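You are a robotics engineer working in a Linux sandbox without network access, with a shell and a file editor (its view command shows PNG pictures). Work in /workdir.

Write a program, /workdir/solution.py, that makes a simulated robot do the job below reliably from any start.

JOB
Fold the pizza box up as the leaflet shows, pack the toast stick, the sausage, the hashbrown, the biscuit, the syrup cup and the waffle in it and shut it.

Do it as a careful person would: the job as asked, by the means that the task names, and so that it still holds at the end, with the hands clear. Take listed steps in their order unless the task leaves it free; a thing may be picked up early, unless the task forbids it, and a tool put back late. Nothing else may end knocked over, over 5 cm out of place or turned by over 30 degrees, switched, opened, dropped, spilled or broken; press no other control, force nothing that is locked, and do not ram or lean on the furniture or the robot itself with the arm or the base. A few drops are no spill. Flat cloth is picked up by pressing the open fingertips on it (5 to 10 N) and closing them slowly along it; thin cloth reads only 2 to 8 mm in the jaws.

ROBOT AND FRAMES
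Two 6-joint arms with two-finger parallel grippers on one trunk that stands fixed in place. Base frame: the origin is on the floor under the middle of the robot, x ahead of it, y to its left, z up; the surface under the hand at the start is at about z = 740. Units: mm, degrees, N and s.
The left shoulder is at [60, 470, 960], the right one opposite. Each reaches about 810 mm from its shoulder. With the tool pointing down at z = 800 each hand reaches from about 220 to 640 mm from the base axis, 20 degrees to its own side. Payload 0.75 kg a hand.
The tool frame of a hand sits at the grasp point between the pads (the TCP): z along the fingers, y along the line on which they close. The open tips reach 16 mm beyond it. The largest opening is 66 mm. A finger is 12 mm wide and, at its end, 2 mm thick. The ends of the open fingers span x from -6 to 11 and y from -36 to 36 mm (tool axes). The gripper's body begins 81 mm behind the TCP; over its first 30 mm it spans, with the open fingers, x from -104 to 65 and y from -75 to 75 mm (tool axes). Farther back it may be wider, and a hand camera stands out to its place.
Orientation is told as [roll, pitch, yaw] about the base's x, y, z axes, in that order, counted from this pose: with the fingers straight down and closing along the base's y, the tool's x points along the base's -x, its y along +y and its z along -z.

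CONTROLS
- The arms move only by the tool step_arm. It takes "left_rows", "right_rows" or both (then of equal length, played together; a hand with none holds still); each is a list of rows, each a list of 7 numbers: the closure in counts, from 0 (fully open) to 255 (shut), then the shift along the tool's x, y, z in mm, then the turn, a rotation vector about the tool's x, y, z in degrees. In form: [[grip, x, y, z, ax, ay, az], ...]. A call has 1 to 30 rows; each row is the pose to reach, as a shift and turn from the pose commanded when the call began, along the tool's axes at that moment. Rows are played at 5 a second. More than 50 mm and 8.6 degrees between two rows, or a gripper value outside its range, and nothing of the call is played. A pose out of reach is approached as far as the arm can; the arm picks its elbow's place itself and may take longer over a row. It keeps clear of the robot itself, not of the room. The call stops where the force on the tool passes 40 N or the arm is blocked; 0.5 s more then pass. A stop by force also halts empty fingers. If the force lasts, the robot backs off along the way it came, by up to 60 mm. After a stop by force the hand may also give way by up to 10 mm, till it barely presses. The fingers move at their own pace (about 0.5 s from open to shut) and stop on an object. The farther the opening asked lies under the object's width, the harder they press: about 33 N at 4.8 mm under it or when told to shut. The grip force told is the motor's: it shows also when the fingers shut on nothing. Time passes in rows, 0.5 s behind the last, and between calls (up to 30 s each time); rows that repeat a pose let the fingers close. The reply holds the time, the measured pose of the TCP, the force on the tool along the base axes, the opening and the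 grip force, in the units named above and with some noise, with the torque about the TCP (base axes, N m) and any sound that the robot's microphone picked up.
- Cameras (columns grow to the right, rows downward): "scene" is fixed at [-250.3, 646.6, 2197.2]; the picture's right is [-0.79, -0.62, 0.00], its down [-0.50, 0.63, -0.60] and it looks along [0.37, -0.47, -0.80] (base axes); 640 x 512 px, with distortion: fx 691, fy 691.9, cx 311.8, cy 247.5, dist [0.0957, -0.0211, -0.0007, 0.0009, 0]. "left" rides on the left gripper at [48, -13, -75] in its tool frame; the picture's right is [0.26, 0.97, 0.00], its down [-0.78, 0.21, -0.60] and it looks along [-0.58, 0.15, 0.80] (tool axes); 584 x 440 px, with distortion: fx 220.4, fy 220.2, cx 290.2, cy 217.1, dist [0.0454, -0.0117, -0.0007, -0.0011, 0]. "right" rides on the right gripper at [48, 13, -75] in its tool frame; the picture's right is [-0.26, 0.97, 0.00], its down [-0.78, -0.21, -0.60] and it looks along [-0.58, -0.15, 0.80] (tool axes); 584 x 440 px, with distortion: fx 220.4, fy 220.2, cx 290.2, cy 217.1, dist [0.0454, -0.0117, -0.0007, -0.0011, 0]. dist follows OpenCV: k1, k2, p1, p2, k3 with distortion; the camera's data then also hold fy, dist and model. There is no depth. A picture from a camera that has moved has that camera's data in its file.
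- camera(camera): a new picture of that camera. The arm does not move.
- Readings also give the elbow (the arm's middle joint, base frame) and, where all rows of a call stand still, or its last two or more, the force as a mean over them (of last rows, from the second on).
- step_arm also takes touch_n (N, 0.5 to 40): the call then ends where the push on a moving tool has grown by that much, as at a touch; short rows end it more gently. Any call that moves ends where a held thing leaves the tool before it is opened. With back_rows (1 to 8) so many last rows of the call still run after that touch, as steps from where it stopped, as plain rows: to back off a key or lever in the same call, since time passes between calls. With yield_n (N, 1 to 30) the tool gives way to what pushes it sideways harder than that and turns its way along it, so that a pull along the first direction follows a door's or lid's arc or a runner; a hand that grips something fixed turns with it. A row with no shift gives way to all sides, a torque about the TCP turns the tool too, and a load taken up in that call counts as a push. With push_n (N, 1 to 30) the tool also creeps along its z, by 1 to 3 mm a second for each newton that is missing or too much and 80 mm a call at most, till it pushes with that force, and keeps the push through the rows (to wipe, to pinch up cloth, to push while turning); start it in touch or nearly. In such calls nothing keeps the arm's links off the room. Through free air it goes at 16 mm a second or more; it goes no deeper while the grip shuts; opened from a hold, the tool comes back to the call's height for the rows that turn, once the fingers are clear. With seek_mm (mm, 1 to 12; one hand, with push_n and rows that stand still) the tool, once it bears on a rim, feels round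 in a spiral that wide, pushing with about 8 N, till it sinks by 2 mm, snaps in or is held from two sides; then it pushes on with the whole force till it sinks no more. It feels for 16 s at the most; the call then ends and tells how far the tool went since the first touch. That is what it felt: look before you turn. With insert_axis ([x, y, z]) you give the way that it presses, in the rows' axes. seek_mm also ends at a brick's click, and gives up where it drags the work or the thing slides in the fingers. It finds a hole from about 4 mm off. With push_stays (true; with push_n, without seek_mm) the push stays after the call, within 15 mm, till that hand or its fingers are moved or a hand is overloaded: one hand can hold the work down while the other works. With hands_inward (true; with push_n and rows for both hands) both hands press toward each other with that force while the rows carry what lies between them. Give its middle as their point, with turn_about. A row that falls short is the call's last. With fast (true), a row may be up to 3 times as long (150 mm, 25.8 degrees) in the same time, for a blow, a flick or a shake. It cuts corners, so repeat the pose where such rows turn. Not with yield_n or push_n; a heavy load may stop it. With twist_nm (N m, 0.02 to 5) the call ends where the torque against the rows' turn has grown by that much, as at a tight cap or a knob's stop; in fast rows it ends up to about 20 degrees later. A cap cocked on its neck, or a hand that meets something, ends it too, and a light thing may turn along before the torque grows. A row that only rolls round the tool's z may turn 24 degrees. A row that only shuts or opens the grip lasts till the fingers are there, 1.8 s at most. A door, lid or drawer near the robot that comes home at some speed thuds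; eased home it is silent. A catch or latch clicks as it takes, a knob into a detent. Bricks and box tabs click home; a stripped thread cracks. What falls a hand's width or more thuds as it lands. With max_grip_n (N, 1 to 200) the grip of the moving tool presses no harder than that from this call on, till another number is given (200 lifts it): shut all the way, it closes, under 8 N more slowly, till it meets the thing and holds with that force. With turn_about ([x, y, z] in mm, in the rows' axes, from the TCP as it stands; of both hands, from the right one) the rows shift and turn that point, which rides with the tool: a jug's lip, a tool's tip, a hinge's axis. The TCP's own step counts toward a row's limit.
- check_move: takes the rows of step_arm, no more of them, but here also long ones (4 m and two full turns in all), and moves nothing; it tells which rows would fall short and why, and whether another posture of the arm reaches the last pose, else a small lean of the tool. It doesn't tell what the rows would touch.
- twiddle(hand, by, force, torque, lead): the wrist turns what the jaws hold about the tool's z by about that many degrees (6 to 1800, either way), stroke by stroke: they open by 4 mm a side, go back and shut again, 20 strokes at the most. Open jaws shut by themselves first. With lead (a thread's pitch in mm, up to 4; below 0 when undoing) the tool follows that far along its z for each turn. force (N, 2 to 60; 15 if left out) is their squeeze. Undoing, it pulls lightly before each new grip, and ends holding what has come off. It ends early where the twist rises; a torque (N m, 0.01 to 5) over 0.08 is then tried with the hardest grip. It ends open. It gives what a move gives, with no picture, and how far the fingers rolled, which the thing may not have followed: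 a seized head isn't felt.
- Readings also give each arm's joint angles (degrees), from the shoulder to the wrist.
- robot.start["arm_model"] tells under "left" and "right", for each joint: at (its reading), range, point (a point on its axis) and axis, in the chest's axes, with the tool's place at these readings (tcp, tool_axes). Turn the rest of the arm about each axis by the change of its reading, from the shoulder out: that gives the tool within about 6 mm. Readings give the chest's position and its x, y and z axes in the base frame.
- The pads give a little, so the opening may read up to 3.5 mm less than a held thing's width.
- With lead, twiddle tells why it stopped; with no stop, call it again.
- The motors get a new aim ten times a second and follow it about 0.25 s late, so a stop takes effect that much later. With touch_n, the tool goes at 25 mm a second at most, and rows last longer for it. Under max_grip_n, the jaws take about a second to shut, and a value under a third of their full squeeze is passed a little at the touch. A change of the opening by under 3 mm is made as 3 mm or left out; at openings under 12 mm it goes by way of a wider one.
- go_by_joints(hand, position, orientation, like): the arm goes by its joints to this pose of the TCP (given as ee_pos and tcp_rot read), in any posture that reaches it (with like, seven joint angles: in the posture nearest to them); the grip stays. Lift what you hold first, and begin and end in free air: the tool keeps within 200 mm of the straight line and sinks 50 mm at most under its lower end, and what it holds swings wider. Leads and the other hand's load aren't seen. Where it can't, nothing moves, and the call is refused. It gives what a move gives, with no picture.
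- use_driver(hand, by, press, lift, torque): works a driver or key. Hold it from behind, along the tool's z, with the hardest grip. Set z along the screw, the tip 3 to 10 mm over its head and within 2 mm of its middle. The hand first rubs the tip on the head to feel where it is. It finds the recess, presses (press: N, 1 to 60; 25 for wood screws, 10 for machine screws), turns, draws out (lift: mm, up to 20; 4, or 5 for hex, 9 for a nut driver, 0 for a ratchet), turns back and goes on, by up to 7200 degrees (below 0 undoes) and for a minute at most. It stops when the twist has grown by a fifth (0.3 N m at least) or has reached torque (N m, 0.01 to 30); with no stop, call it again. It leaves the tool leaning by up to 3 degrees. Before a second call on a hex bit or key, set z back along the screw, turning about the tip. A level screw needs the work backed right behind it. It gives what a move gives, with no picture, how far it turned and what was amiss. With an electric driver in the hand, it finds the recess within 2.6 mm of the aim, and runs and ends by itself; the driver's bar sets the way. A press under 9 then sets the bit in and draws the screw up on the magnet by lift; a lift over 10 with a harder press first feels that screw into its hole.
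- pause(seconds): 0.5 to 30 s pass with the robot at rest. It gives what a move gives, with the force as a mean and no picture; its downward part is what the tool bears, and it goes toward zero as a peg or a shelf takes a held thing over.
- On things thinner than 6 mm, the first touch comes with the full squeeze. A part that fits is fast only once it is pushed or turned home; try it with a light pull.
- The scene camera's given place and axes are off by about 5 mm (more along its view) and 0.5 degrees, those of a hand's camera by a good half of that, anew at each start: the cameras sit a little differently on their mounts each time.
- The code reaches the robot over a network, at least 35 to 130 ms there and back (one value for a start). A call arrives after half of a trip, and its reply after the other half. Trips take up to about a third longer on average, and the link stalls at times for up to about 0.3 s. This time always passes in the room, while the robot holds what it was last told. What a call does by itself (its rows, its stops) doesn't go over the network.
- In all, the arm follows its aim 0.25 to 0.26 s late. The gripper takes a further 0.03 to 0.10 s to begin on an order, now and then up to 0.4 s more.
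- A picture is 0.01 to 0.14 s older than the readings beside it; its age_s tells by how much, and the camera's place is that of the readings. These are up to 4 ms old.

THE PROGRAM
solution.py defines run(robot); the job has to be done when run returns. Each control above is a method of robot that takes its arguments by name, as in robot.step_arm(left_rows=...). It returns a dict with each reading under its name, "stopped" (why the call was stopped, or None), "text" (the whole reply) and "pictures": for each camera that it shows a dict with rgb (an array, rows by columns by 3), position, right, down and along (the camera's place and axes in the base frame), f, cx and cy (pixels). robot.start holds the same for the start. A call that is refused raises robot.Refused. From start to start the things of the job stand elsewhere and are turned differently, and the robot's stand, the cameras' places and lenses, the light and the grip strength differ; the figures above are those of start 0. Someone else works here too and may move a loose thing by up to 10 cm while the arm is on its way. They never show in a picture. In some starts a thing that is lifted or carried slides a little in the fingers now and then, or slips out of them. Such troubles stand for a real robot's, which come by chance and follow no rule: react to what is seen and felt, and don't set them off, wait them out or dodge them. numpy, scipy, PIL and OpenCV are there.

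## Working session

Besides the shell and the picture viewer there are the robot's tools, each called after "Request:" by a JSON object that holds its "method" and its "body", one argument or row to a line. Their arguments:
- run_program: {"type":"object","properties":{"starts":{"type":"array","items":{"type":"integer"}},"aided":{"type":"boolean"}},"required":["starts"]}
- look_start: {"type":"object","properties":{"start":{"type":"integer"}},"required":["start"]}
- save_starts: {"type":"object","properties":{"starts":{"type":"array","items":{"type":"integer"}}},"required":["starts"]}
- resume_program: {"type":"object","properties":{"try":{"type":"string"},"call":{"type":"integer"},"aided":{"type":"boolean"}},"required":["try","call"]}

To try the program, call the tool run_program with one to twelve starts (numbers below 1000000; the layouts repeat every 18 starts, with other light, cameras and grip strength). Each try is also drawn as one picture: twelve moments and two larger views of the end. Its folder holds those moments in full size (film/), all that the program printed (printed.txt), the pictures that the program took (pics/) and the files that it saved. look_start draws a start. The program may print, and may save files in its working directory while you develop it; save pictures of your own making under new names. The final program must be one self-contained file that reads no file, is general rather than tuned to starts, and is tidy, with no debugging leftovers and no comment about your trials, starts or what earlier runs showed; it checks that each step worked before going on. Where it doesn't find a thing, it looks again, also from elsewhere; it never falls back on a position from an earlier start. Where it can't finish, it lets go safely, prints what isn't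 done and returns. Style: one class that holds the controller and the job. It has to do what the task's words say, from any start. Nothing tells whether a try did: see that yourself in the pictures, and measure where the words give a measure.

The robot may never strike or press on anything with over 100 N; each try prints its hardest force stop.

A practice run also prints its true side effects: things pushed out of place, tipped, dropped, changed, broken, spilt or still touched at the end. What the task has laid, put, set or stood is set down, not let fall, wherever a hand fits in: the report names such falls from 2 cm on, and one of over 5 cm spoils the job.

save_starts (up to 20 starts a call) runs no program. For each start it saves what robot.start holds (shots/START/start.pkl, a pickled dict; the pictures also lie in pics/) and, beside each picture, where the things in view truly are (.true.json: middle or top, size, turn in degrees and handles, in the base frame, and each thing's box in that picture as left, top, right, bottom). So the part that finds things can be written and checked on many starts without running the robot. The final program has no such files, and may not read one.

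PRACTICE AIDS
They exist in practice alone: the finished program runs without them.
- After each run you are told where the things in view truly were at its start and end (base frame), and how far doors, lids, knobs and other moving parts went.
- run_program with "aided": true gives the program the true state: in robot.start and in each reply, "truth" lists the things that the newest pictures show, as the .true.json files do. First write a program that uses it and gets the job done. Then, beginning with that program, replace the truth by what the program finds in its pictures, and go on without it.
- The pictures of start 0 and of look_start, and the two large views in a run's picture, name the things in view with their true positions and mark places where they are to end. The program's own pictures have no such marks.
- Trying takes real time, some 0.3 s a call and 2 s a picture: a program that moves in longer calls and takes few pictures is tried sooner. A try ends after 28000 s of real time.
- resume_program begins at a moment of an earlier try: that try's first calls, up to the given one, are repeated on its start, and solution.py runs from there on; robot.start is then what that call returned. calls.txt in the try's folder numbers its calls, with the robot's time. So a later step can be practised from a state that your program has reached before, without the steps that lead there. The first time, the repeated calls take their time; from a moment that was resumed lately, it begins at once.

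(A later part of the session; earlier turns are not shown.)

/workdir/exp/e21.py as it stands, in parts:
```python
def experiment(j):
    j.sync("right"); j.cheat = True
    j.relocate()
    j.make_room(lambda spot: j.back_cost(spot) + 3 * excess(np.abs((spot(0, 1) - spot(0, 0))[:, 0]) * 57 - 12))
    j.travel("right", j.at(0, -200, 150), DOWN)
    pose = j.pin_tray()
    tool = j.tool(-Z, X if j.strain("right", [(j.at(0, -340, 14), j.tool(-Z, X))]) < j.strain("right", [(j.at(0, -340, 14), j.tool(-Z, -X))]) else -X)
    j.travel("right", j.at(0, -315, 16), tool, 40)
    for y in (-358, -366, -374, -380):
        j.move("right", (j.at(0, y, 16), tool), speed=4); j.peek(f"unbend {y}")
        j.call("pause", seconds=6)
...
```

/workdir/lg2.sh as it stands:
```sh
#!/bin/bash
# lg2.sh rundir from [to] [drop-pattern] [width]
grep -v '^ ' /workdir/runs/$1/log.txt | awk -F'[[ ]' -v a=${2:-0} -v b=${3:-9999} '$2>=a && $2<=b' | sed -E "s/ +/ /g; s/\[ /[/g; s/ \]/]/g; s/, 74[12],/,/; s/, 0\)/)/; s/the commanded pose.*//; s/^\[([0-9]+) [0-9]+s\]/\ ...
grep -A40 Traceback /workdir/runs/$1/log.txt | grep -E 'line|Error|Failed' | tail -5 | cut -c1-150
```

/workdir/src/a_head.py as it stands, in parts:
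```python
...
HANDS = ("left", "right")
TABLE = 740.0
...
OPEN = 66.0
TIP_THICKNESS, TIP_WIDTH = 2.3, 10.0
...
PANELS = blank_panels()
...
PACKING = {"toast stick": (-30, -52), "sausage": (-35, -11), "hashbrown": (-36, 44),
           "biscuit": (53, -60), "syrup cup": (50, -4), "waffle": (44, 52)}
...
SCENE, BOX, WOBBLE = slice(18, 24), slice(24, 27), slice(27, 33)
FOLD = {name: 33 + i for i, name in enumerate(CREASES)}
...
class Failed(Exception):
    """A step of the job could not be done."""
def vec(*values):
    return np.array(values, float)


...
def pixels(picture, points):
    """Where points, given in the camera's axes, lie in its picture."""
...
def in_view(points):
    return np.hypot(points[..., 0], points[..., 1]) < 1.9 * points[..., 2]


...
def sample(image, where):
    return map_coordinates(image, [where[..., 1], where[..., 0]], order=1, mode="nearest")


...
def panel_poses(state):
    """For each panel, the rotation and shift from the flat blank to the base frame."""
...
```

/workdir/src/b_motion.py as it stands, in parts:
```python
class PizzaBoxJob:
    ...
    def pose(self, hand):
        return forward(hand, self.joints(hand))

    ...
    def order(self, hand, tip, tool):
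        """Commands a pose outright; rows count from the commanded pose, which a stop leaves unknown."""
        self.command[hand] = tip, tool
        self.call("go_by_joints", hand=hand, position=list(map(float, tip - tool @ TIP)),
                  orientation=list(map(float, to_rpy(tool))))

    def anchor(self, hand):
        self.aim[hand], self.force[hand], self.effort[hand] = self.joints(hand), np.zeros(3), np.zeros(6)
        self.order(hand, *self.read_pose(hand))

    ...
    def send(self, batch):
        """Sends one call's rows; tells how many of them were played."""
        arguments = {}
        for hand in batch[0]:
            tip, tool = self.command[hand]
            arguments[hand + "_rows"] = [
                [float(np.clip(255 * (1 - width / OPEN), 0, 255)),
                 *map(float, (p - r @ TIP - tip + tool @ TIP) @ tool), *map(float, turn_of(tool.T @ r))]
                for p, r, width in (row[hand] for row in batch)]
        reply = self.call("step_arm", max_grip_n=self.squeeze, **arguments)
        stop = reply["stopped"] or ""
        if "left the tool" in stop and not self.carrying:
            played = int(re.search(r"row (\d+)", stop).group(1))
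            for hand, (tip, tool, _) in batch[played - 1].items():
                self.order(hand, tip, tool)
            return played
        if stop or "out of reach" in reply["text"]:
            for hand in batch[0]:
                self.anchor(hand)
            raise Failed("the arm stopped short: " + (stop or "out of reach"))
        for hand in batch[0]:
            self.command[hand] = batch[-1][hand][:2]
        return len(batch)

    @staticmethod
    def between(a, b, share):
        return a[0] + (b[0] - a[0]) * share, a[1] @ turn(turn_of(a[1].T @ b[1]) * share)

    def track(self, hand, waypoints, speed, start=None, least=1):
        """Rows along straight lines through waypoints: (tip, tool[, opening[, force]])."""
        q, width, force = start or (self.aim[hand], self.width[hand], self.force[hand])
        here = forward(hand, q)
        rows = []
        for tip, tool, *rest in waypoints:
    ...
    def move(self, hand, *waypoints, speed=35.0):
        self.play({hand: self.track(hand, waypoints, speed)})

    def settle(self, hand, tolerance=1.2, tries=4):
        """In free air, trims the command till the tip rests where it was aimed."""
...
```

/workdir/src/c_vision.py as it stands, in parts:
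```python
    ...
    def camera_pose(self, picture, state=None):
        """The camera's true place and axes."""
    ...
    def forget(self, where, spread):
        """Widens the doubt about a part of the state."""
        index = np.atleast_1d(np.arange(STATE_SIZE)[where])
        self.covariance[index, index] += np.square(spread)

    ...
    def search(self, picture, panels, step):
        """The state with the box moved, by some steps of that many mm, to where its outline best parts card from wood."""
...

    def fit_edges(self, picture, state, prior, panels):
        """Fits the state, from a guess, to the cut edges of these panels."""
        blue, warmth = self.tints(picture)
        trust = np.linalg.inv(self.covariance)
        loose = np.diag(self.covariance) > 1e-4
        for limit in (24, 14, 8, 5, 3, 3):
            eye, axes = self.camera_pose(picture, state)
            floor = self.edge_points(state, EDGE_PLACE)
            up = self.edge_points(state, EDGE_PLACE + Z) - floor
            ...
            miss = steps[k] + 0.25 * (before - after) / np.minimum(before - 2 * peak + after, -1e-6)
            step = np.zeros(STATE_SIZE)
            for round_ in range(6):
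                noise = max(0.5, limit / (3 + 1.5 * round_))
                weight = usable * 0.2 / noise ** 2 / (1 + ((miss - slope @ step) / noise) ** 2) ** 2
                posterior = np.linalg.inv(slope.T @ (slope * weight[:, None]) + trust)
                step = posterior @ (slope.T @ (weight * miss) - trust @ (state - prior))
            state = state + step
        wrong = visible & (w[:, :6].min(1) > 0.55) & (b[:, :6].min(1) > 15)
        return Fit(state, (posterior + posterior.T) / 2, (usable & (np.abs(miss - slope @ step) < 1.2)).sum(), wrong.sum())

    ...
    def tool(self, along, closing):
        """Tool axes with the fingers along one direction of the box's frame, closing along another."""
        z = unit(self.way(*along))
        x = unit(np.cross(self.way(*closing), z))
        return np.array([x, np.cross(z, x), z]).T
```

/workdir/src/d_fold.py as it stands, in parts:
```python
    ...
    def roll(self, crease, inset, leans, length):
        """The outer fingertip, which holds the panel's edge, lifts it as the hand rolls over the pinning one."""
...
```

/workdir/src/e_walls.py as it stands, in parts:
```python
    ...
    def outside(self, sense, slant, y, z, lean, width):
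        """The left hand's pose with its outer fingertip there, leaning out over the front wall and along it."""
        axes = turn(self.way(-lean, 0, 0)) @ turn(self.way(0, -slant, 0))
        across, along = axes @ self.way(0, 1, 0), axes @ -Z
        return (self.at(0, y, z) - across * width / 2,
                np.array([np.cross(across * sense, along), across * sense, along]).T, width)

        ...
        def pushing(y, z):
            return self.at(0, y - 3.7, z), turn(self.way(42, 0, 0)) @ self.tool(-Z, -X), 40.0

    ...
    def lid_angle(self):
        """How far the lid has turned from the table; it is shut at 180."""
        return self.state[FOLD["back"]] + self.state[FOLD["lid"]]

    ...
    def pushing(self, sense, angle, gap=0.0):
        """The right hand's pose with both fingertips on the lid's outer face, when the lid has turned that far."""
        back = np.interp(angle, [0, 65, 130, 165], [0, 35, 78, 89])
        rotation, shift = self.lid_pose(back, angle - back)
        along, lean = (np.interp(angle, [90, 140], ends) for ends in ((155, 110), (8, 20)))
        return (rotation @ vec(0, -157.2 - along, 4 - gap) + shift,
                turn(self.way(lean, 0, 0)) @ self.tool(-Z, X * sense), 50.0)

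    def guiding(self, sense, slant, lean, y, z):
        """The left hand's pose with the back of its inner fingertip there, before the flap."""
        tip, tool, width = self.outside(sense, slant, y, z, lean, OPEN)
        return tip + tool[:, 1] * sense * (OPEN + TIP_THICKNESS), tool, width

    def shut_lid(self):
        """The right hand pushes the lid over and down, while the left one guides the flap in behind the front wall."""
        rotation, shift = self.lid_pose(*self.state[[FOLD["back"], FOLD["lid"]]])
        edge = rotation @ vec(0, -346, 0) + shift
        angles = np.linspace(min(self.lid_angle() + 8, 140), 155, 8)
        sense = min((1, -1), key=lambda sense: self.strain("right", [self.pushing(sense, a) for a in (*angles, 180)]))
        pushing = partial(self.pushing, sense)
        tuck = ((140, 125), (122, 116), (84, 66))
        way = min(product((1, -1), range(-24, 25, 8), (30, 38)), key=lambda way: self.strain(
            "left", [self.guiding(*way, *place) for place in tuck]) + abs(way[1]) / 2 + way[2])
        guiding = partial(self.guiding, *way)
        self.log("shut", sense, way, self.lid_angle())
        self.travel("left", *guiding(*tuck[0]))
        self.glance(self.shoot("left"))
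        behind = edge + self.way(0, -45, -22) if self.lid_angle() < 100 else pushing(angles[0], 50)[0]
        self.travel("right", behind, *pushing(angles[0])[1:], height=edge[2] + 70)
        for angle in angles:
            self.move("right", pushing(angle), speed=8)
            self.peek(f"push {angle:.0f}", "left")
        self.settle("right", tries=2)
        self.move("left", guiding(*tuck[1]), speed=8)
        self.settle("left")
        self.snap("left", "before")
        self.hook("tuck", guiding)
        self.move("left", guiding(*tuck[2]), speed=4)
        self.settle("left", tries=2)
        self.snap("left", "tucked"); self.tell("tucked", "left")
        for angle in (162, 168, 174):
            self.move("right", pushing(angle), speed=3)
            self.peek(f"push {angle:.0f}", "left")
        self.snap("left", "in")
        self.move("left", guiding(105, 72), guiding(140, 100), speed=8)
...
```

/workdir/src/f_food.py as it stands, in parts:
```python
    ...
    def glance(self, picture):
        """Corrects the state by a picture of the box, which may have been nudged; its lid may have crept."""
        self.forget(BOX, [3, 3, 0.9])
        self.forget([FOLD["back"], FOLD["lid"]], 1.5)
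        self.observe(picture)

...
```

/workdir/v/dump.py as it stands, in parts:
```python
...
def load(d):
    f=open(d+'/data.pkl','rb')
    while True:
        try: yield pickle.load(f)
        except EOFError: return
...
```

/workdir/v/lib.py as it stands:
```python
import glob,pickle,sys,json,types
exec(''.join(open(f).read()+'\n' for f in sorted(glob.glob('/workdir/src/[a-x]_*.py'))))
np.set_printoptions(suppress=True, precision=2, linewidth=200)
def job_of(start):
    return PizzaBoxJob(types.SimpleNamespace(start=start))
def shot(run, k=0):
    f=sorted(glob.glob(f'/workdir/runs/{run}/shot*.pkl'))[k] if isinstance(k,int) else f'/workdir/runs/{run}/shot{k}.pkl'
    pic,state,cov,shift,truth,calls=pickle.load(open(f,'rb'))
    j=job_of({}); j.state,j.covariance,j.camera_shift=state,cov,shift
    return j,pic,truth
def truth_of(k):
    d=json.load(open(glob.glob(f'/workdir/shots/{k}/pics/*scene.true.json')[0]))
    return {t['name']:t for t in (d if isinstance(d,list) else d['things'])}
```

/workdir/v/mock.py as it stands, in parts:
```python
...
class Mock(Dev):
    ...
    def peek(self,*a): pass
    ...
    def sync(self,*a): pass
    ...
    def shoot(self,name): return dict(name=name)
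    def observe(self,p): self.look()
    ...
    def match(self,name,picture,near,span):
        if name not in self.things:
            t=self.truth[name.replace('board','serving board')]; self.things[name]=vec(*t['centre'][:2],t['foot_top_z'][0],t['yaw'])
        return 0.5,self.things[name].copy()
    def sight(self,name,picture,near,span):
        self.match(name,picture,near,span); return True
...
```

```bash
cd /workdir && python3 - <<'E'
p='src/b_motion.py'; s=open(p).read()
old=s[s.index('        stop = reply["stopped"] or ""'):s.index('    @staticmethod\n    def between')]
new='''        stop, played = reply["stopped"] or "", len(batch)
        if "left the tool" in stop and not self.carrying:
            played = int(re.search(r"row (\\d+)", stop).group(1))
        elif stop or "out of reach" in reply["text"]:
            for hand in HANDS:
                self.anchor(hand)
            raise Failed("the arm stopped short: " + (stop or "out of reach"))
        self.command.update({hand: pose[:2] for hand, pose in batch[played - 1].items()})
        if stop:
            for hand in HANDS:
                self.order(hand, *self.command[hand])
        return played

'''
s=s.replace(old,new).replace('which a stop leaves unknown."""','which a stop leaves unknown for both hands."""')
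open(p,'w').write(s)

p='src/c_vision.py'; s=open(p).read()
s=s.replace('''        wrong = visible & (w[:, :6].min(1) > 0.55) & (b[:, :6].min(1) > 15)
''','''        wrong = (visible & (w[:, :6].min(1) > 0.55) & (b[:, :6].min(1) > 15)
                 & (sample(self.silhouette(picture, state, panels), where[:, 2]) > 0.5))
''')
s=s.replace('''    def fit_edges(self''','''    def silhouette(self, picture, state, panels):
        """The part of the picture that these panels cover, less a narrow rim."""
        eye, axes = self.camera_pose(picture, state)
        poses, mask = panel_poses(state), np.zeros(picture["rgb"].shape[:2], np.uint8)
        for name in panels:
            corners, (rotation, shift) = np.array(PANELS[name][3]), poses[name]
            rim = np.concatenate(np.linspace(corners, np.roll(corners, -1, 0), 12, axis=1))
            ahead = (rim @ rotation[:, :2].T + shift - eye) @ axes
            if in_view(ahead).sum() > 2:
                cv2.fillPoly(mask, [np.int32(pixels(picture, ahead[in_view(ahead)]) + 0.5)], 1)
        return np.float32(cv2.erode(mask, np.ones((5, 5))))

    def fit_edges(self''')
open(p,'w').write(s)

p='src/e_walls.py'; s=open(p).read()
s=s.replace('''    def guiding(self, sense, slant, lean, y, z):''','''    def guiding(self, sense, slant, lean, y, z, width=OPEN):''')
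s=s.replace('''        tip, tool, width = self.outside(sense, slant, y, z, lean, OPEN)
        return tip + tool[:, 1] * sense * (OPEN + TIP_THICKNESS), tool, width''','''        tip, tool, _ = self.outside(sense, slant, y, z, lean, width)
        return tip + tool[:, 1] * sense * (width + TIP_THICKNESS), tool, width''')
s=s.replace('''        self.glance(self.shoot("left"))
        behind''','''        self.glance(self.shoot("left"))
        self.move("left", guiding(125, 60, 15), guiding(114, 32, 15), speed=14)
        self.settle("left")
        self.move("left", guiding(105, 32, 15), speed=4)
        behind''')
s=s.replace('''        for angle in angles:
            self.move("right", pushing(angle), speed=8)
            self.peek(f"push {angle:.0f}", "left")
        self.settle("right", tries=2)
        self.move("left", guiding(*tuck[1]), speed=8)
''','''        for angle in angles:
            self.move("right", pushing(angle), speed=8)
            self.peek(f"push {angle:.0f}", "left")
        self.move("left", guiding(135, 45, 15), guiding(*tuck[0]), guiding(*tuck[1]), speed=14)
        self.move("right", pushing(155), speed=4)
        self.settle("right", tries=2)
        self.peek("push 155", "left")
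''').replace("angles = np.linspace(min(self.lid_angle() + 8, 140), 155, 8)","angles = np.linspace(min(self.lid_angle() + 8, 140), 142, 7)")
open(p,'w').write(s)

p='exp/e21.py'; s=open(p).read()
s=s.replace('''    j.sync("right"); j.cheat = True
''','''    for hand in HANDS: j.trim[hand][:] = 0; j.anchor(hand)
    j.sync("right"); j.cheat = True
''')
open(p,'w').write(s)
E
cat > /tmp/dbg.py <<'E'
exec(open('/workdir/v/lib.py').read())
for k in ('0696','0698','0700','0703'):
    j,pic,t=shot('069_start12',k); j.seen=lambda p,f:print(k,f.right,f.wrong,f.state[BOX],f.state[[FOLD['back'],FOLD['lid']]])
    j.forget(BOX,[25,25,6]); j.observe(pic)
j,pic,t=shot('069_start12','0696'); j.seen=lambda p,f:None
j.forget(BOX,[25,25,6]); j.observe(pic)
j.spotted=lambda n,p,s,pose:print(n,round(s,2),pose,t[n]['centre'],t[n]['yaw'])
j.things['board']=j.match('board',pic,vec(470,20,TABLE),330)[1]; print(j.things,t['serving board'])
for n in PACKING: print(j.sight(n,pic,vec(470,20,TABLE),380))
E
python3 /tmp/dbg.py; ./mk.sh e21.py runs/061_start12/mark_end.pkl && python3 v/mock.py runs/061_start12/mark_end.pkl; tail -3 /tmp/mock/log.txt
```

```text
0696 173 0 [397.71 -93.51   3.23] [30.6  28.59]
0698 85 0 [396.55 -93.86   3.14] [32.6  27.26]
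0700 170 0 [397.81 -93.27   3.09] [32.09 27.57]
0703 42 0 [ 398.83 -101.73    3.7 ] [32.57 27.3 ]
{'board': array([515., 170., 740., 141.])} {'name': 'serving board', 'centre': [522.0, 183.0, 746.0], 'size': [190.0, 300.0, 12.0], 'yaw': -37.0, 'tilt': 0, 'foot_top_z': [740.0, 752.0], 'call': 617}
toast stick 0.61 [452.5  87.5 752.  144. ] [453.0, 91.0, 762.0] -35.0
True
sausage 0.51 [480.  142.5 752.  141. ] [481.0, 145.0, 762.0] -40.0
True
hashbrown 0.68 [500. 225. 752.  51.] [501.0, 230.0, 760.0] 51.0
True
biscuit 0.63 [570.  167.5 752.    0. ] [573.0, 176.0, 764.0] -37.0
True
syrup cup 0.6 [557.5 302.5 752.    0. ] [558.0, 306.0, 763.0] -37.0
True
waffle 0.44 [617.5 232.5 752.   54. ] [625.0, 246.0, 760.0] -34.0
True
runs/061_start12/mark_end.pkl: resume at call 628
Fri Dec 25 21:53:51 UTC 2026
calls 835 time 1884
[810 1800s] MARK packed call 810
[810 1800s] shut -1 (1, 0, 30) 65.0
[835 1884s] lid 179.0
```

Request:
{"method": "resume_program", "body": {
  "try": "061_start12",
  "call": 628,
  "aided": true
}}

```text
start 12: the program ran to its end; ended at 2705 s after 655 calls; force stops 1, the hardest at 51 N; side effects: go box lid is still touched; picture: runs/070_start12/film.png
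truly, at the start (base frame, mm): pizza box middle [543.0, -251.0, 741.0], turned -175.0 degrees; toast stick middle [453.0, 91.0, 762.0], turned -35.0 degrees; pizza box inside top [543.0, -253.0, 743.0], turned -175.0 degrees; sausage middle [481.0, 145.0, 762.0], turned -40.0 degrees; hashbrown middle [501.0, 230.0, 760.0], turned 51.0 degrees; biscuit middle [573.0, 176.0, 764.0], turned -37.0 degrees; syrup cup middle [558.0, 306.0, 763.0], turned -37.0 degrees; waffle middle [625.0, 246.0, 760.0], turned -34.0 degrees; pizza box right front ear middle [410.0, -134.0, 741.0], turned to -0.0 degrees (shut 90.0, open 0.0); serving board middle [522.0, 183.0, 746.0], turned -37.0 degrees; pizza box inner wall middle [528.0, -64.0, 741.0], turned to -0.0 degrees (shut 90.0, open 0.0); pizza box wall top middle [531.0, -94.0, 741.0], turned to -0.0 degrees (shut 90.0, open 0.0); pizza box front wall middle [533.0, -123.0, 741.0], turned to -0.0 degrees (shut 90.0, open 0.0); pizza box right side middle [420.0, -261.0, 741.0], turned to 0.0 degrees (shut 90.0, open 0.0); pizza box left front ear middle [656.0, -114.0, 741.0], turned to -0.0 degrees (shut 90.0, open 0.0); pizza box right back ear middle [431.0, -388.0, 741.0], turned to 0.0 degrees (shut 90.0, open 0.0)
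truly, at the end (base frame, mm): pizza box middle [398.0, -69.0, 741.0], turned -179.0 degrees; toast stick middle [382.0, -38.0, 753.0], turned -40.0 degrees; pizza box inside top [398.0, -71.0, 743.0], turned -179.0 degrees; sausage middle [356.0, -89.0, 753.0], turned -11.0 degrees; hashbrown middle [368.0, -28.0, 771.0], turned -173.0 degrees; biscuit middle [580.0, 188.0, 764.0], turned -36.0 degrees; syrup cup middle [448.0, -70.0, 754.0], turned -112.0 degrees; waffle middle [634.0, 263.0, 760.0], turned -34.0 degrees; pizza box front wall middle [395.0, 33.0, 768.0], turned to 89.5 degrees (shut 90.0, open 0.0); pizza box inner wall middle [395.0, 26.0, 769.0], turned to 94.5 degrees (shut 90.0, open 0.0); pizza box wall top middle [395.0, 30.0, 795.0], turned to 84.7 degrees (shut 90.0, open 0.0); pizza box lid middle [399.0, -136.0, 870.0], turned to 57.2 degrees (shut 90.0, open 0.0); pizza box lid flap middle [397.0, -60.0, 946.0], turned to 63.2 degrees (shut 90.0, open 0.0); pizza box right lid wing middle [307.0, -119.0, 861.0], turned to 91.1 degrees (shut 90.0, open 0.0); pizza box left lid wing middle [487.0, -115.0, 861.0], turned to 101.3 degrees (shut 90.0, open 0.0); pizza box back wall middle [400.0, -181.0, 766.0], turned to 67.4 degrees (shut 90.0, open 0.0)
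truly, parts that move: pizza box right front ear turns from 90 (shut) to 0 (open) degrees: -0 at the start, -0 to 89.6 on the way, 89.6 at the end; pizza box inner wall turns from 90 (shut) to 0 (open) degrees: -0 at the start, -0 to 94.5 on the way, 94.5 at the end; pizza box wall top turns from 90 (shut) to 0 (open) degrees: -0 at the start, -0 to 86 on the way, 84.7 at the end; pizza box front wall turns from 90 (shut) to 0 (open) degrees: -0 at the start, -0 to 90.5 on the way, 89.5 at the end; pizza box right side turns from 90 (shut) to 0 (open) degrees: 0 at the start, 0 to 89 on the way, 89 at the end; pizza box left front ear turns from 90 (shut) to 0 (open) degrees: -0 at the start, -0 to 89.6 on the way, 89.6 at the end; pizza box right back ear turns from 90 (shut) to 0 (open) degrees: 0 at the start, 0 to 94.1 on the way, 93.7 at the end; pizza box left back ear turns from 90 (shut) to 0 (open) degrees: 73.7 at the start, 73.6 to 93.3 on the way, 92.9 at the end
on the tool passed its limit at 51 N (the readings are from after the stop); the commanded pose is now the measured one
```

```bash
cd /workdir; ./lg2.sh 070_start12 672 9999 'NFE|FFE|inner|top|front|near|far|NBE|FBE' 150 | grep -v "swing" | head -120
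```

```text
676 wing held err [2.5 -1.1 0.4] w 2.2 gf 14.4 F [-0.1 0.8 -0.3] (399,-99,5) flap=62 NW=92
693 lowered err [-0. -2.5 -0.2] w 2.2 gf 14.1 F [0.1 -0.5 -0.9] (398,-99,5) lid=33 flap=63 NW=93
694 let go err [-0.9 -1.4 -0.5] w 30.4 gf 0.0 F [-0.8 -1.1 -1.] (398,-99,5) lid=33 flap=63 NW=93
695 lid free err [0. 0.6 -0.3] w 30.4 gf 0.1 F [-0.2 -0.1 0.4] (398,-99,5) lid=33 flap=63 NW=93
697 MARK back call 697
700 look scene 217/0 d [-3.6 -1. -1.] lid=26~3/nan
700 spot toast stick scene 0.61 at [76.7 174.5 12.] -41 err [-0.5 -3.5] 0.0 -1 tilt 0 
700 spot sausage scene 0.51 at [108.9 226.9 12.] -44 err [-1. -2.5] 0.0 1 tilt 0 
700 spot hashbrown scene 0.68 at [136. 307.3 12.] 45 err [-1. -5.] 0.0 0 tilt 0 
700 spot biscuit scene 0.64 at [200.7 243.9 12.] -5 err [-3. -8.5] 0.0 7 tilt 0 
700 spot syrup cup scene 0.59 at [200.1 379.5 12.] -5 err [-0.5 -3.5] 0.0 7 tilt 0 
700 spot waffle scene 0.45 at [253.7 304.5 12.] 48 err [-7.5 -13.5] 0.0 -2 tilt 0 
700 plan 54 toast stick left [180. -12. 0.] [180. -12. 0.] [-18.4 34.7 3.]
702 spot toast stick left 0.45 at [74.1 173.4 12.] -41 err [-3. -4.8] 0.0 -1 tilt 0 
707 gripped toast stick err [-0.7 0.9 0.1] w 26.0 gf 3.7 F [0.7 -2. -0.2] (395,-92,6)
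710 spot toast stick left 0.21 at [-16. 33.3 69.1] -50 err [-2.5 -4.2] -4.9 -2 tilt 1 
718 lowered toast stick err [0.4 -0.8 -1.1] w 26.0 gf 2.9 F [3.1 -6.2 -1.8] (395,-92,6) back=30
722 spot toast stick left 0.50 at [-17.4 32.1 3.] -50 err [-4.8 -3.5] 0.0 0 tilt 0 
722 plan 1 toast stick right [0. 0. 0.] [180. 0. 0.] [-30. -52. 3.]
726 spot toast stick right 0.46 at [-17.4 32.1 3.] -50 err [-4.8 -3.5] 0.0 0 tilt 0 
730 gripped toast stick err [0.3 -0.2 0.3] w 25.7 gf 4.3 F [1.6 2. 0.7] (395,-92,6) back=30
733 spot toast stick right 0.07 at [-30.1 -53.2 70.] -2 err [-5. -4.7] 3.0 -2 tilt 0 
733 look right 2/5 d [-3.7 -0.9 -1.] back=34~3/30 lid=26~4/32 NW=100~1/93
738 lowered toast stick err [-0.6 -0.6 -0.1] w 25.7 gf 4.5 F [0.2 0.6 -0.2] (395,-92,6) back=30
741 RETRY toast stick the isn't where it was
744 look scene 215/0 d [-3.8 -1. -0.9] 
744 spot toast stick scene 0.61 at [-18.6 31. 3.] -50 err [-4. -2.8] 0.0 -1 tilt 0 
744 spot sausage scene 0.49 at [108. 226.9 12.] -44 err [-2.2 -2.5] 0.0 1 tilt 0 
744 spot hashbrown scene 0.67 at [135.1 306. 12.] 45 err [-2.2 -6.2] 0.0 0 tilt 0 
744 spot biscuit scene 0.64 at [199.9 243.8 12.] -5 err [-4.2 -8.5] 0.0 7 tilt 0 
744 spot syrup cup scene 0.57 at [201.7 377.9 12.] -5 err [0.8 -4.8] 0.0 7 tilt 0 
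744 spot waffle scene 0.46 at [255.3 302.9 12.] 51 err [-6.2 -14.8] 0.0 1 tilt 0 
744 plan 1 toast stick right [0. 0. 0.] [180. 0. 0.] [-30. -52. 3.]
747 spot toast stick right 0.46 at [-18.7 29.8 3.] -50 err [-4. -4.] 0.0 -1 tilt 0 
755 gripped toast stick err [-0.4 -0.2 -0.1] w 26.0 gf 3.3 F [-0.9 0.4 0.5] (395,-92,6) back=30
758 spot toast stick right 0.07 at [-31.5 -54.4 70.] -2 err [-5.3 -6.] 5.0 -3 tilt 0 
758 look right 2/3 d [-3.9 -0.9 -0.9] lid=27~3/32 NW=100~1/93
762 lowered toast stick err [0.7 0. 0.7] w 26.0 gf 3.2 F [-2.1 -1.4 0.2] (395,-92,6) back=30
765 RETRY toast stick the isn't where it was
768 look scene 214/0 d [-3.8 -1.1 -0.9] 
768 spot toast stick scene 0.60 at [-18.6 29.9 3.] -50 err [-4. -3.] 0.0 0 tilt 0 
768 spot sausage scene 0.49 at [108.1 226.9 12.] -44 err [-2.2 -2.5] 0.0 1 tilt 0 
768 spot hashbrown scene 0.68 at [135.2 306.1 12.] 45 err [-2.2 -6.2] 0.0 0 tilt 0 
768 spot biscuit scene 0.64 at [199.9 243.9 12.] -5 err [-4.2 -8.5] 0.0 7 tilt 0 
768 spot syrup cup scene 0.57 at [201.8 378. 12.] -5 err [0.8 -4.8] 0.0 7 tilt 0 
768 spot waffle scene 0.46 at [255.4 302.9 12.] 51 err [-6.2 -14.8] 0.0 1 tilt 0 
768 plan 1 toast stick right [0. 0. 0.] [180. 0. 0.] [-30. -52. 3.]
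771 spot toast stick right 0.46 at [-18.8 28.6 3.] -50 err [-4. -4.2] 0.0 0 tilt 0 
778 gripped toast stick err [0.1 -0.3 0.4] w 26.0 gf 3.5 F [1.3 1. 0.1] (395,-92,6) back=30
781 spot toast stick right 0.08 at [-34. -54.2 70.] -2 err [-5.8 -5.1] 3.0 -2 tilt 0 
781 look right 3/8 d [-3.9 -0.9 -0.9] lid=28~3/32 NW=100~1/93
786 lowered toast stick err [0.7 0.7 -0.3] w 26.0 gf 2.9 F [0.8 1.7 0.2] (395,-92,6) back=30
789 RETRY toast stick the isn't where it was
792 look scene 217/0 d [-3.7 -1.2 -0.9] 
792 spot toast stick scene 0.60 at [-18.7 30. 3.] -50 err [-3. -3.] 0.0 -1 tilt 0 
792 spot sausage scene 0.49 at [108. 227. 12.] -44 err [-2.2 -2.5] 0.0 1 tilt 0 
792 spot hashbrown scene 0.68 at [135.1 306.2 12.] 45 err [-2.2 -6.2] 0.0 0 tilt 0 
792 spot biscuit scene 0.63 at [199.8 244. 12.] -5 err [-4.2 -8.5] 0.0 7 tilt 0 
792 spot syrup cup scene 0.57 at [201.7 378.1 12.] -5 err [0.8 -4.8] 0.0 7 tilt 0 
792 spot waffle scene 0.45 at [254. 303.2 12.] 48 err [-7.5 -14.8] 0.0 -2 tilt 0 
792 plan 1 toast stick right [0. 0. 0.] [180. 0. 0.] [-30. -52. 3.]
795 spot toast stick right 0.46 at [-20.1 28.8 3.] -50 err [-4.2 -4.2] 0.0 -1 tilt 0 
802 gripped toast stick err [0.2 0.3 1.] w 25.7 gf 4.6 F [0.2 -0. 0.2] (395,-92,6) back=30
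805 spot toast stick right 0.07 at [-27.6 -53.5 70.] -2 err [-1.5 -4.9] 3.0 -2 tilt 0 
805 look right 2/7 d [-3.9 -0.9 -1.] lid=29~3/32 NW=100~1/93
812 lowered toast stick err [-0.9 -0.2 -0.7] w 25.7 gf 4.7 F [-1.6 -2.1 -0.2] (395,-92,6) back=30
815 RETRY toast stick the isn't where it was
818 look scene 212/0 d [-3.7 -1.3 -0.9] 
818 spot toast stick scene 0.60 at [-21.3 29. 3.] -50 err [-3.5 -2.2] 0.0 0 tilt 0 
818 spot sausage scene 0.49 at [108. 227.1 12.] -44 err [-2.2 -2.5] 0.0 1 tilt 0 
818 spot hashbrown scene 0.67 at [135.1 306.2 12.] 45 err [-2.2 -6.2] 0.0 0 tilt 0 
818 spot biscuit scene 0.63 at [199.9 244. 12.] -5 err [-4.2 -8.5] 0.0 7 tilt 0 
818 spot syrup cup scene 0.57 at [201.8 378.1 12.] -5 err [0.8 -4.8] 0.0 7 tilt 0 
818 spot waffle scene 0.46 at [255.3 303.1 12.] 51 err [-6.2 -14.8] 0.0 1 tilt 0 
818 plan 1 toast stick right [0. 0. 0.] [180. 0. 0.] [-30. -52. 3.]
821 spot toast stick right 0.46 at [-21.4 27.8 3.] -50 err [-3.5 -3.5] 0.0 0 tilt 0 
828 gripped toast stick err [1. 1.2 1.2] w 26.0 gf 3.1 F [2.2 3.4 0.] (395,-92,6) back=30
831 spot toast stick right 0.09 at [-31.4 -53.1 70.] -2 err [-5.3 -5.] 0.0 -2 tilt 0 
831 look right 2/8 d [-3.8 -0.8 -1.] NW=100~1/93
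836 lowered toast stick err [-0.8 -0.4 -0.7] w 26.0 gf 3.6 F [-0.7 -0.7 -0.1] (395,-92,6) back=30
839 RETRY toast stick the isn't where it was
842 look scene 211/0 d [-3.7 -1.2 -0.9] 
842 spot toast stick scene 0.59 at [-21.5 26.5 3.] -50 err [-2.5 -3.8] 0.0 0 tilt 0 
842 spot sausage scene 0.49 at [107.9 227.1 12.] -44 err [-2.2 -2.5] 0.0 1 tilt 0 
842 spot hashbrown scene 0.67 at [135. 306.2 12.] 45 err [-2.2 -6.2] 0.0 0 tilt 0 
842 spot biscuit scene 0.63 at [199.8 244. 12.] -5 err [-4.2 -8.5] 0.0 7 tilt 0 
842 spot syrup cup scene 0.57 at [201.7 378.1 12.] -5 err [0.8 -4.8] 0.0 7 tilt 0 
842 spot waffle scene 0.46 at [254. 303.2 12.] 48 err [-7.5 -14.8] 0.0 -2 tilt 0 
842 plan 1 toast stick right [0. 0. 0.] [180. 0. 0.] [-30. -52. 3.]
845 spot toast stick right 0.45 at [-24. 26.7 3.] -50 err [-5. -3.8] 0.0 0 tilt 0 
850 gripped toast stick err [-0.1 0.2 0.3] w 26.0 gf 3.4 F [-0.1 0.4 0.3] (395,-92,6) back=30
853 spot toast stick right 0.08 at [-28.8 -52.1 70.] -2 err [-3.7 -4.7] 1.0 -2 tilt 0 
853 look right 2/9 d [-3.8 -1. -1.] NW=100~1/93
859 lowered toast stick err [0.2 0.2 -0.5] w 26.0 gf 3.4 F [1.6 2.4 -1.9] (395,-92,6) back=30
862 RETRY toast stick the isn't where it was
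865 look scene 213/0 d [-3.7 -1.3 -1.] 
865 spot toast stick scene 0.60 at [-23. 25.4 3.] -50 err [-2.8 -4.] 0.0 0 tilt 0 
865 spot sausage scene 0.49 at [107.8 227.2 12.] -44 err [-2.2 -2.5] 0.0 1 tilt 0 
865 spot hashbrown scene 0.68 at [134.9 306.3 12.] 45 err [-2.2 -6.2] 0.0 0 tilt 0 
865 spot biscuit scene 0.63 at [199.7 244.1 12.] -5 err [-4.2 -8.5] 0.0 7 tilt 0 
865 spot syrup cup scene 0.57 at [201.5 378.2 12.] -5 err [0.8 -4.8] 0.0 7 tilt 0 
865 spot waffle scene 0.46 at [255.1 303.2 12.] 51 err [-6.2 -14.8] 0.0 1 tilt 0 
865 plan 1 toast stick right [0. 0. 0.] [180. 0. 0.] [-30. -52. 3.]
868 spot toast stick right 0.46 at [-24.2 25.5 3.] -50 err [-4. -4.] 0.0 0 tilt 0 
875 gripped toast stick err [1.6 0. 1.] w 26.0 gf 4.1 F [1.2 1. -0.3] (395,-92,6) back=30
878 spot toast stick right 0.08 at [-31.5 -54.4 70.] -2 err [-5.2 -5.2] 3.0 -2 tilt 0 
878 look right 1/8 d [-3.8 -1. -1.] NW=100~1/93
883 lowered toast stick err [-0. -0.1 -0.6] w 26.0 gf 3.9 F [3.1 2.3 2.4] (395,-92,6) back=30
886 RETRY toast stick the isn't where it was
889 look scene 217/0 d [-3.7 -1.3 -0.9] 
889 spot toast stick scene 0.59 at [-24.1 25.6 3.] -50 err [-3. -4.] 0.0 -1 tilt 0 
889 spot sausage scene 0.50 at [108.1 227.1 12.] -44 err [-2.2 -2.5] 0.0 1 tilt 0 
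889 spot hashbrown scene 0.68 at [135.2 306.3 12.] 45 err [-2.2 -6.2] 0.0 0 tilt 0 
889 spot biscuit scene 0.63 at [199.9 244. 12.] -5 err [-4.2 -8.5] 0.0 7 tilt 0 
889 spot syrup cup scene 0.57 at [201.8 378.2 12.] -5 err [0.8 -4.8] 0.0 7 tilt 0 
889 spot waffle scene 0.46 at [255.4 303.1 12.] 51 err [-6.2 -14.8] 0.0 1 tilt 0 
889 plan 63 sausage left [180. -22. 0.] [180. -22. 0.] [41.5 29.8 3.]
891 spot sausage left 0.23 at [107.8 224.6 12.] -47 err [-2.2 -5.] 0.0 -2 tilt 0 
898 gripped sausage err [0.6 -0.1 0.] w 19.8 gf 3.0 F [-0.1 -1. 1.] (395,-92,6)
901 spot sausage left 0.01 at [25.3 16.2 68.4] -83 err [-14. -17.] -7.6 -33 tilt 1 
```

View /workdir/runs/070_start12/film.png

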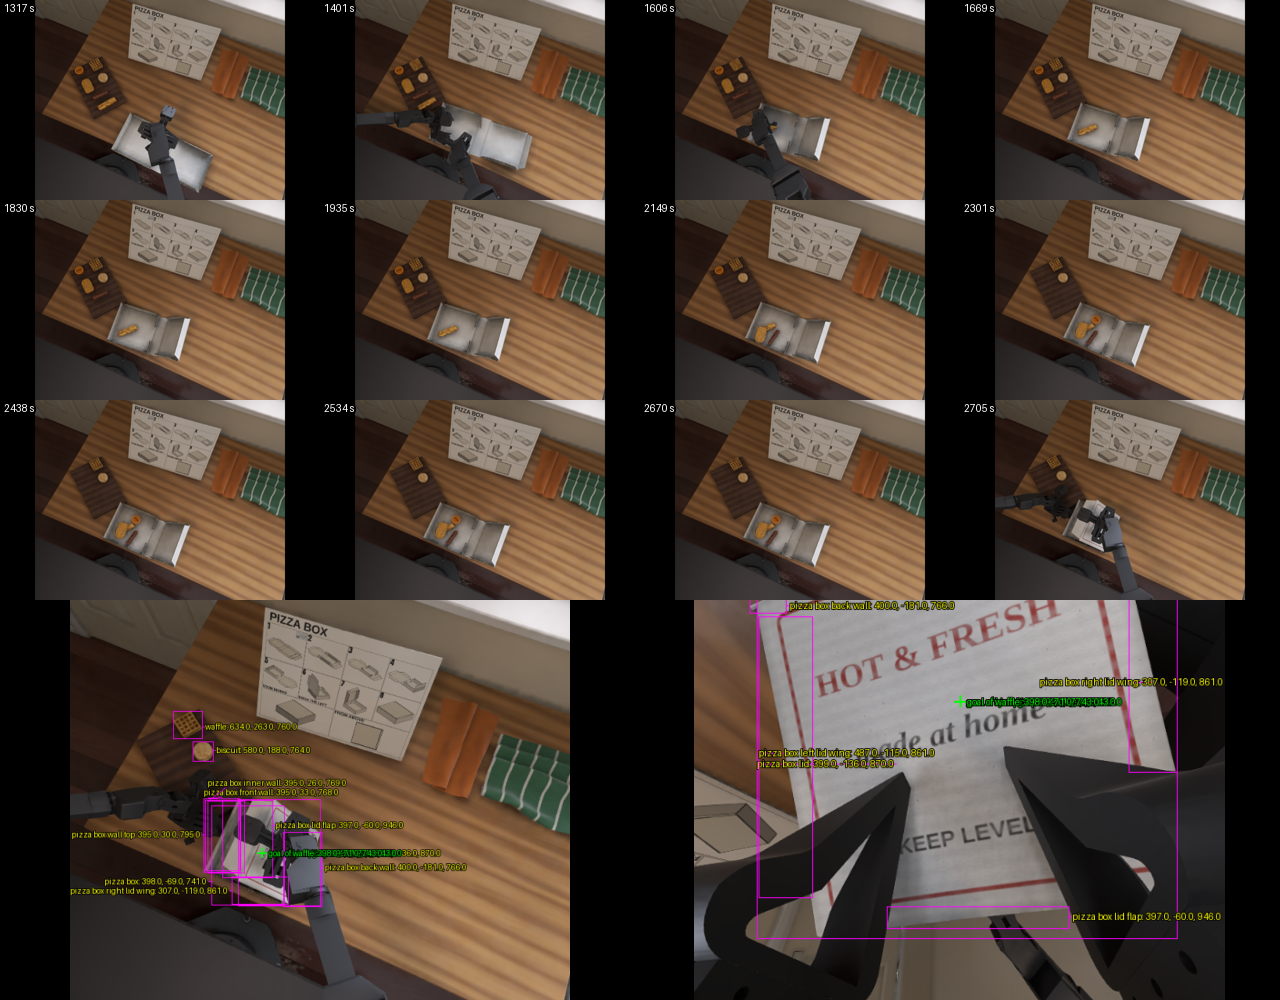

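```bash
cd /workdir && ./lg2.sh 070_start12 900 9999 'NFE|FFE|inner|top|front|near|far|NBE|FBE|NW|FW' 130 | grep -v -E "scene 0\.|lowered|look scene" | awk '$1<1075 || $1>1235' | cut -c1-125; python3 - <<'E'
import cv2,numpy as np,pickle,glob
ims=[]
for k in (710,733,891,901):
    p=pickle.load(open(f'/workdir/runs/070_start12/shot{k:04d}.pkl','rb'))[0]; ims.append(p['rgb'][...,::-1])
cv2.imwrite('/workdir/v/a.png',np.vstack([np.hstack(ims[:2]),np.hstack(ims[2:])]))
E
```

```text
901 spot sausage left 0.01 at [25.3 16.2 68.4] -83 err [-14. -17.] -7.6 -33 tilt 1 
912 spot sausage left 0.20 at [42.7 28.4 3.] -50 err [-2.8 -5.2] 0.0 -1 tilt 0 
914 spot sausage left 0.15 at [40.5 18.6 3.] -50 err [-4. -15.2] 0.0 -1 tilt 0 
916 spot sausage left 0.11 at [42.7 28.4 3.] -50 err [-2.8 -5.2] 0.0 -1 tilt 0 
916 RETRY sausage the sausage isn't where it was
918 plan 5 sausage right [0. 0. 0.] [180. 0. 0.] [-35. -11. 3.]
921 spot sausage right 0.26 at [41.2 27.3 3.] -53 err [-4. -6.5] 0.0 -4 tilt 0 
929 gripped sausage err [1.5 1.6 1.9] w 19.5 gf 5.0 F [3.8 2.8 1.4] (395,-92,6) back=30
932 spot sausage right 0.14 at [-45.3 -13.8 70.] 3 err [-12.5 -7.1] 5.0 3 tilt 0 
932 look right 25/0 d [-4.1 -3.4 -1.] 
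941 spot sausage right 0.12 at [-37.5 -10.8 3.] 4 err [-3.5 -3.4] 2.0 4 tilt 17 
943 spot sausage right 0.05 at [-34.7 -7.3 3.] 7 err [-1. 0.3] 2.0 7 tilt 17 
945 spot sausage right 0.30 at [-34.6 -6. 3.] 7 err [-1. 1.6] 2.0 7 tilt 17 
945 RETRY sausage the sausage isn't where it was
950 spot sausage left 0.37 at [-35.5 -18.2 3.] -8 err [-0.3 -8.6] 2.0 -8 tilt 17 
950 plan 38 hashbrown left [0. 12. 0.] [180. 12. 0.] [-36. 44. 3.]
952 spot hashbrown left 0.86 at [137.2 303.7 12.] 45 err [0.2 -8.8] 0.0 0 tilt 0 
959 gripped hashbrown err [-0.6 0.7 -1.4] w 46.5 gf 3.2 F [-1. 0.9 0.2] (395,-92,6)
963 spot hashbrown left 0.68 at [-35.1 40.2 69.1] 0 err [-0.1 -5.5] 0.1 0 tilt 1 
963 look left 17/0 d [-3.6 -1.6 -1.2] 
975 spot hashbrown left 0.60 at [-50.8 46.5 3.] 1 err [0.8 -5.5] 4.0 -1 tilt 28 
975 plan 59 hashbrown right [180. 0. -7.3] [180. 0. 0.] [-36. 44. 3.]
980 spot hashbrown right 0.54 at [-52.9 51.7 3.] 4 err [-1.7 -0.5] 4.0 2 tilt 28 
986 gripped hashbrown err [-0.2 -0.1 -0.3] w 46.5 gf 3.1 F [-0.5 -0.2 -0.6] (393,-85,3) back=29
989 spot hashbrown right 0.11 at [-22.2 44.1 70.] -67 err [10.5 -0.5] 0.0 -68 tilt 24 
989 look right 8/23 d [-1.7 -6. 2.1] 
995 RETRY hashbrown the isn't where it was
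998 plan 85 hashbrown right [180. 0. -7.3] [180. 0. 0.] [-36. 44. 3.]
1001 spot hashbrown right 0.63 at [-58.7 45. 3.] 6 err [-6. -1.2] -9.0 -1 tilt 12 
1007 gripped hashbrown err [1.5 -0.2 0.8] w 46.5 gf 2.9 F [-0.6 -1. 0.1] (393,-85,3) back=29
1010 spot hashbrown right 0.14 at [-37.1 46.6 70.] 9 err [-7.6 1.2] -10.0 8 tilt 10 
1010 look right 20/0 d [-1.5 -3.1 -0.1] 
1021 RETRY hashbrown the arm stopped short: out of reach
1026 plan 26 syrup cup left [225. 32. 0.] [150. 32. 0.] [50. -4. 3.]
1028 spot syrup cup left 0.35 at [178.3 381.5 12.] 0 err [3.2 -7.2] 0.0 7 tilt 0 
1035 gripped syrup cup err [1.1 0.1 0.8] w 43.4 gf 3.6 F [0.2 0.7 0.3] (387,-80,1) flap=63
1038 spot syrup cup left 0.20 at [47.5 -6.5 67.7] 0 err [-3.5 -5.6] -3.3 -7 tilt 1 
1038 look left 45/0 d [-2.2 -2.7 -1.1] 
1048 spot syrup cup left 0.17 at [47.5 -2.8 3.] 0 err [-4.7 -3.5] 0.0 -7 tilt 0 
1050 spot syrup cup left 0.37 at [50. -4. 3.] 0 err [-2.2 -4.7] 0.0 -7 tilt 0 
1050 plan 69 waffle left [270. -22. 0.] [270. -22. 0.] [44. 52. 3.]
1053 spot waffle left 0.40 at [238.4 323. 12.] 54 err [-1.2 -6.] 0.0 -2 tilt 0 
1062 gripped waffle err [-1.1 -0.3 -2.] w 48.7 gf 1.7 F [-1.4 1. 0.3] (387,-80,1) flap=63
1065 spot waffle left 0.08 at [37.7 65.7 68.4] 3 err [-6.3 16.] -2.6 2 tilt 0 
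1065 look left 11/12 d [-4. -2.9 -1.4] 
1236 spot waffle left 0.04 at [39. 65.8 68.4] 2 err [-6.6 11.9] 1.4 2 tilt 0 
1236 look left 10/17 d [-2.7 -2. -0.9] back=25~3/28
1246 RETRY waffle the isn't where it was
1248 plan 71 waffle left [270. -22. 0.] [270. -22. 0.] [44. 52. 3.]
1250 spot waffle left 0.39 at [243.8 323.8 12.] 53 err [-0.5 -6.5] 0.0 -1 tilt 0 
1255 gripped waffle err [-1.2 -0.2 0.7] w 48.4 gf 2.2 F [-0.1 0. 0.1] (387,-80,1) flap=63
1258 spot waffle left 0.08 at [39. 65.8 68.4] 5 err [-6.6 14.9] -2.6 5 tilt 1 
1258 look left 10/16 d [-3.4 -2.2 -1.4] back=24~3/28
1265 RETRY waffle the isn't where it was
1267 plan 71 waffle left [270. -22. 0.] [270. -22. 0.] [44. 52. 3.]
1267 Traceback (most recent call last):
1268 MARK packed call 1268
1268 shut -1 (1,0,30) 57.39611244157621
1270 look left 38/0 d [-2.3 -3.8 -0.5] 
1275 push 65 err [-6. -0.8 -11.5] w 49.0 gf 0.0 F [1.5 -0.3 0.1] (387,-80,1) lid=40 flap=63
1276 push 78 err [-3.4 -1. -11.7] w 49.0 gf 0.0 F [1.9 1.1 0.] (387,-80,1) lid=42 flap=63
1277 push 91 err [-3.5 -1.3 -12.7] w 49.0 gf 0.0 F [-1.9 -1.9 -0.7] (387,-80,1) lid=46 flap=63
1278 push 104 err [-4.8 -1.4 -13.7] w 49.0 gf 0.1 F [0.6 -0.3 0.1] (387,-80,1) lid=52 flap=63
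1279 push 116 err [-3.9 -1.7 -13.5] w 49.0 gf 0.1 F [1.3 -0.7 0.7] (387,-80,1) lid=58 flap=63
1280 push 129 err [7.9 -11.2 5.5] w 49.9 gf 2.0 F [-3.1 -11.1 19.3] (397,-70,1) lid=58 flap=63
1281 NOTE ['stopped in row 3 (right hand): the force on the tool passed its limit at 51 N (the readings are from after the st
1283 Traceback (most recent call last):
1283 MARK end call 1283
  File "solution.py", line 466, in move
  File "solution.py", line 418, in play
  File "solution.py", line 436, in send
    raise Failed("the arm stopped short: " + (stop or "out of reach"))
<run_path>.Failed: the arm stopped short: stopped in row 3 (right hand): the force on the tool passed its limit at 51 N (the 
```

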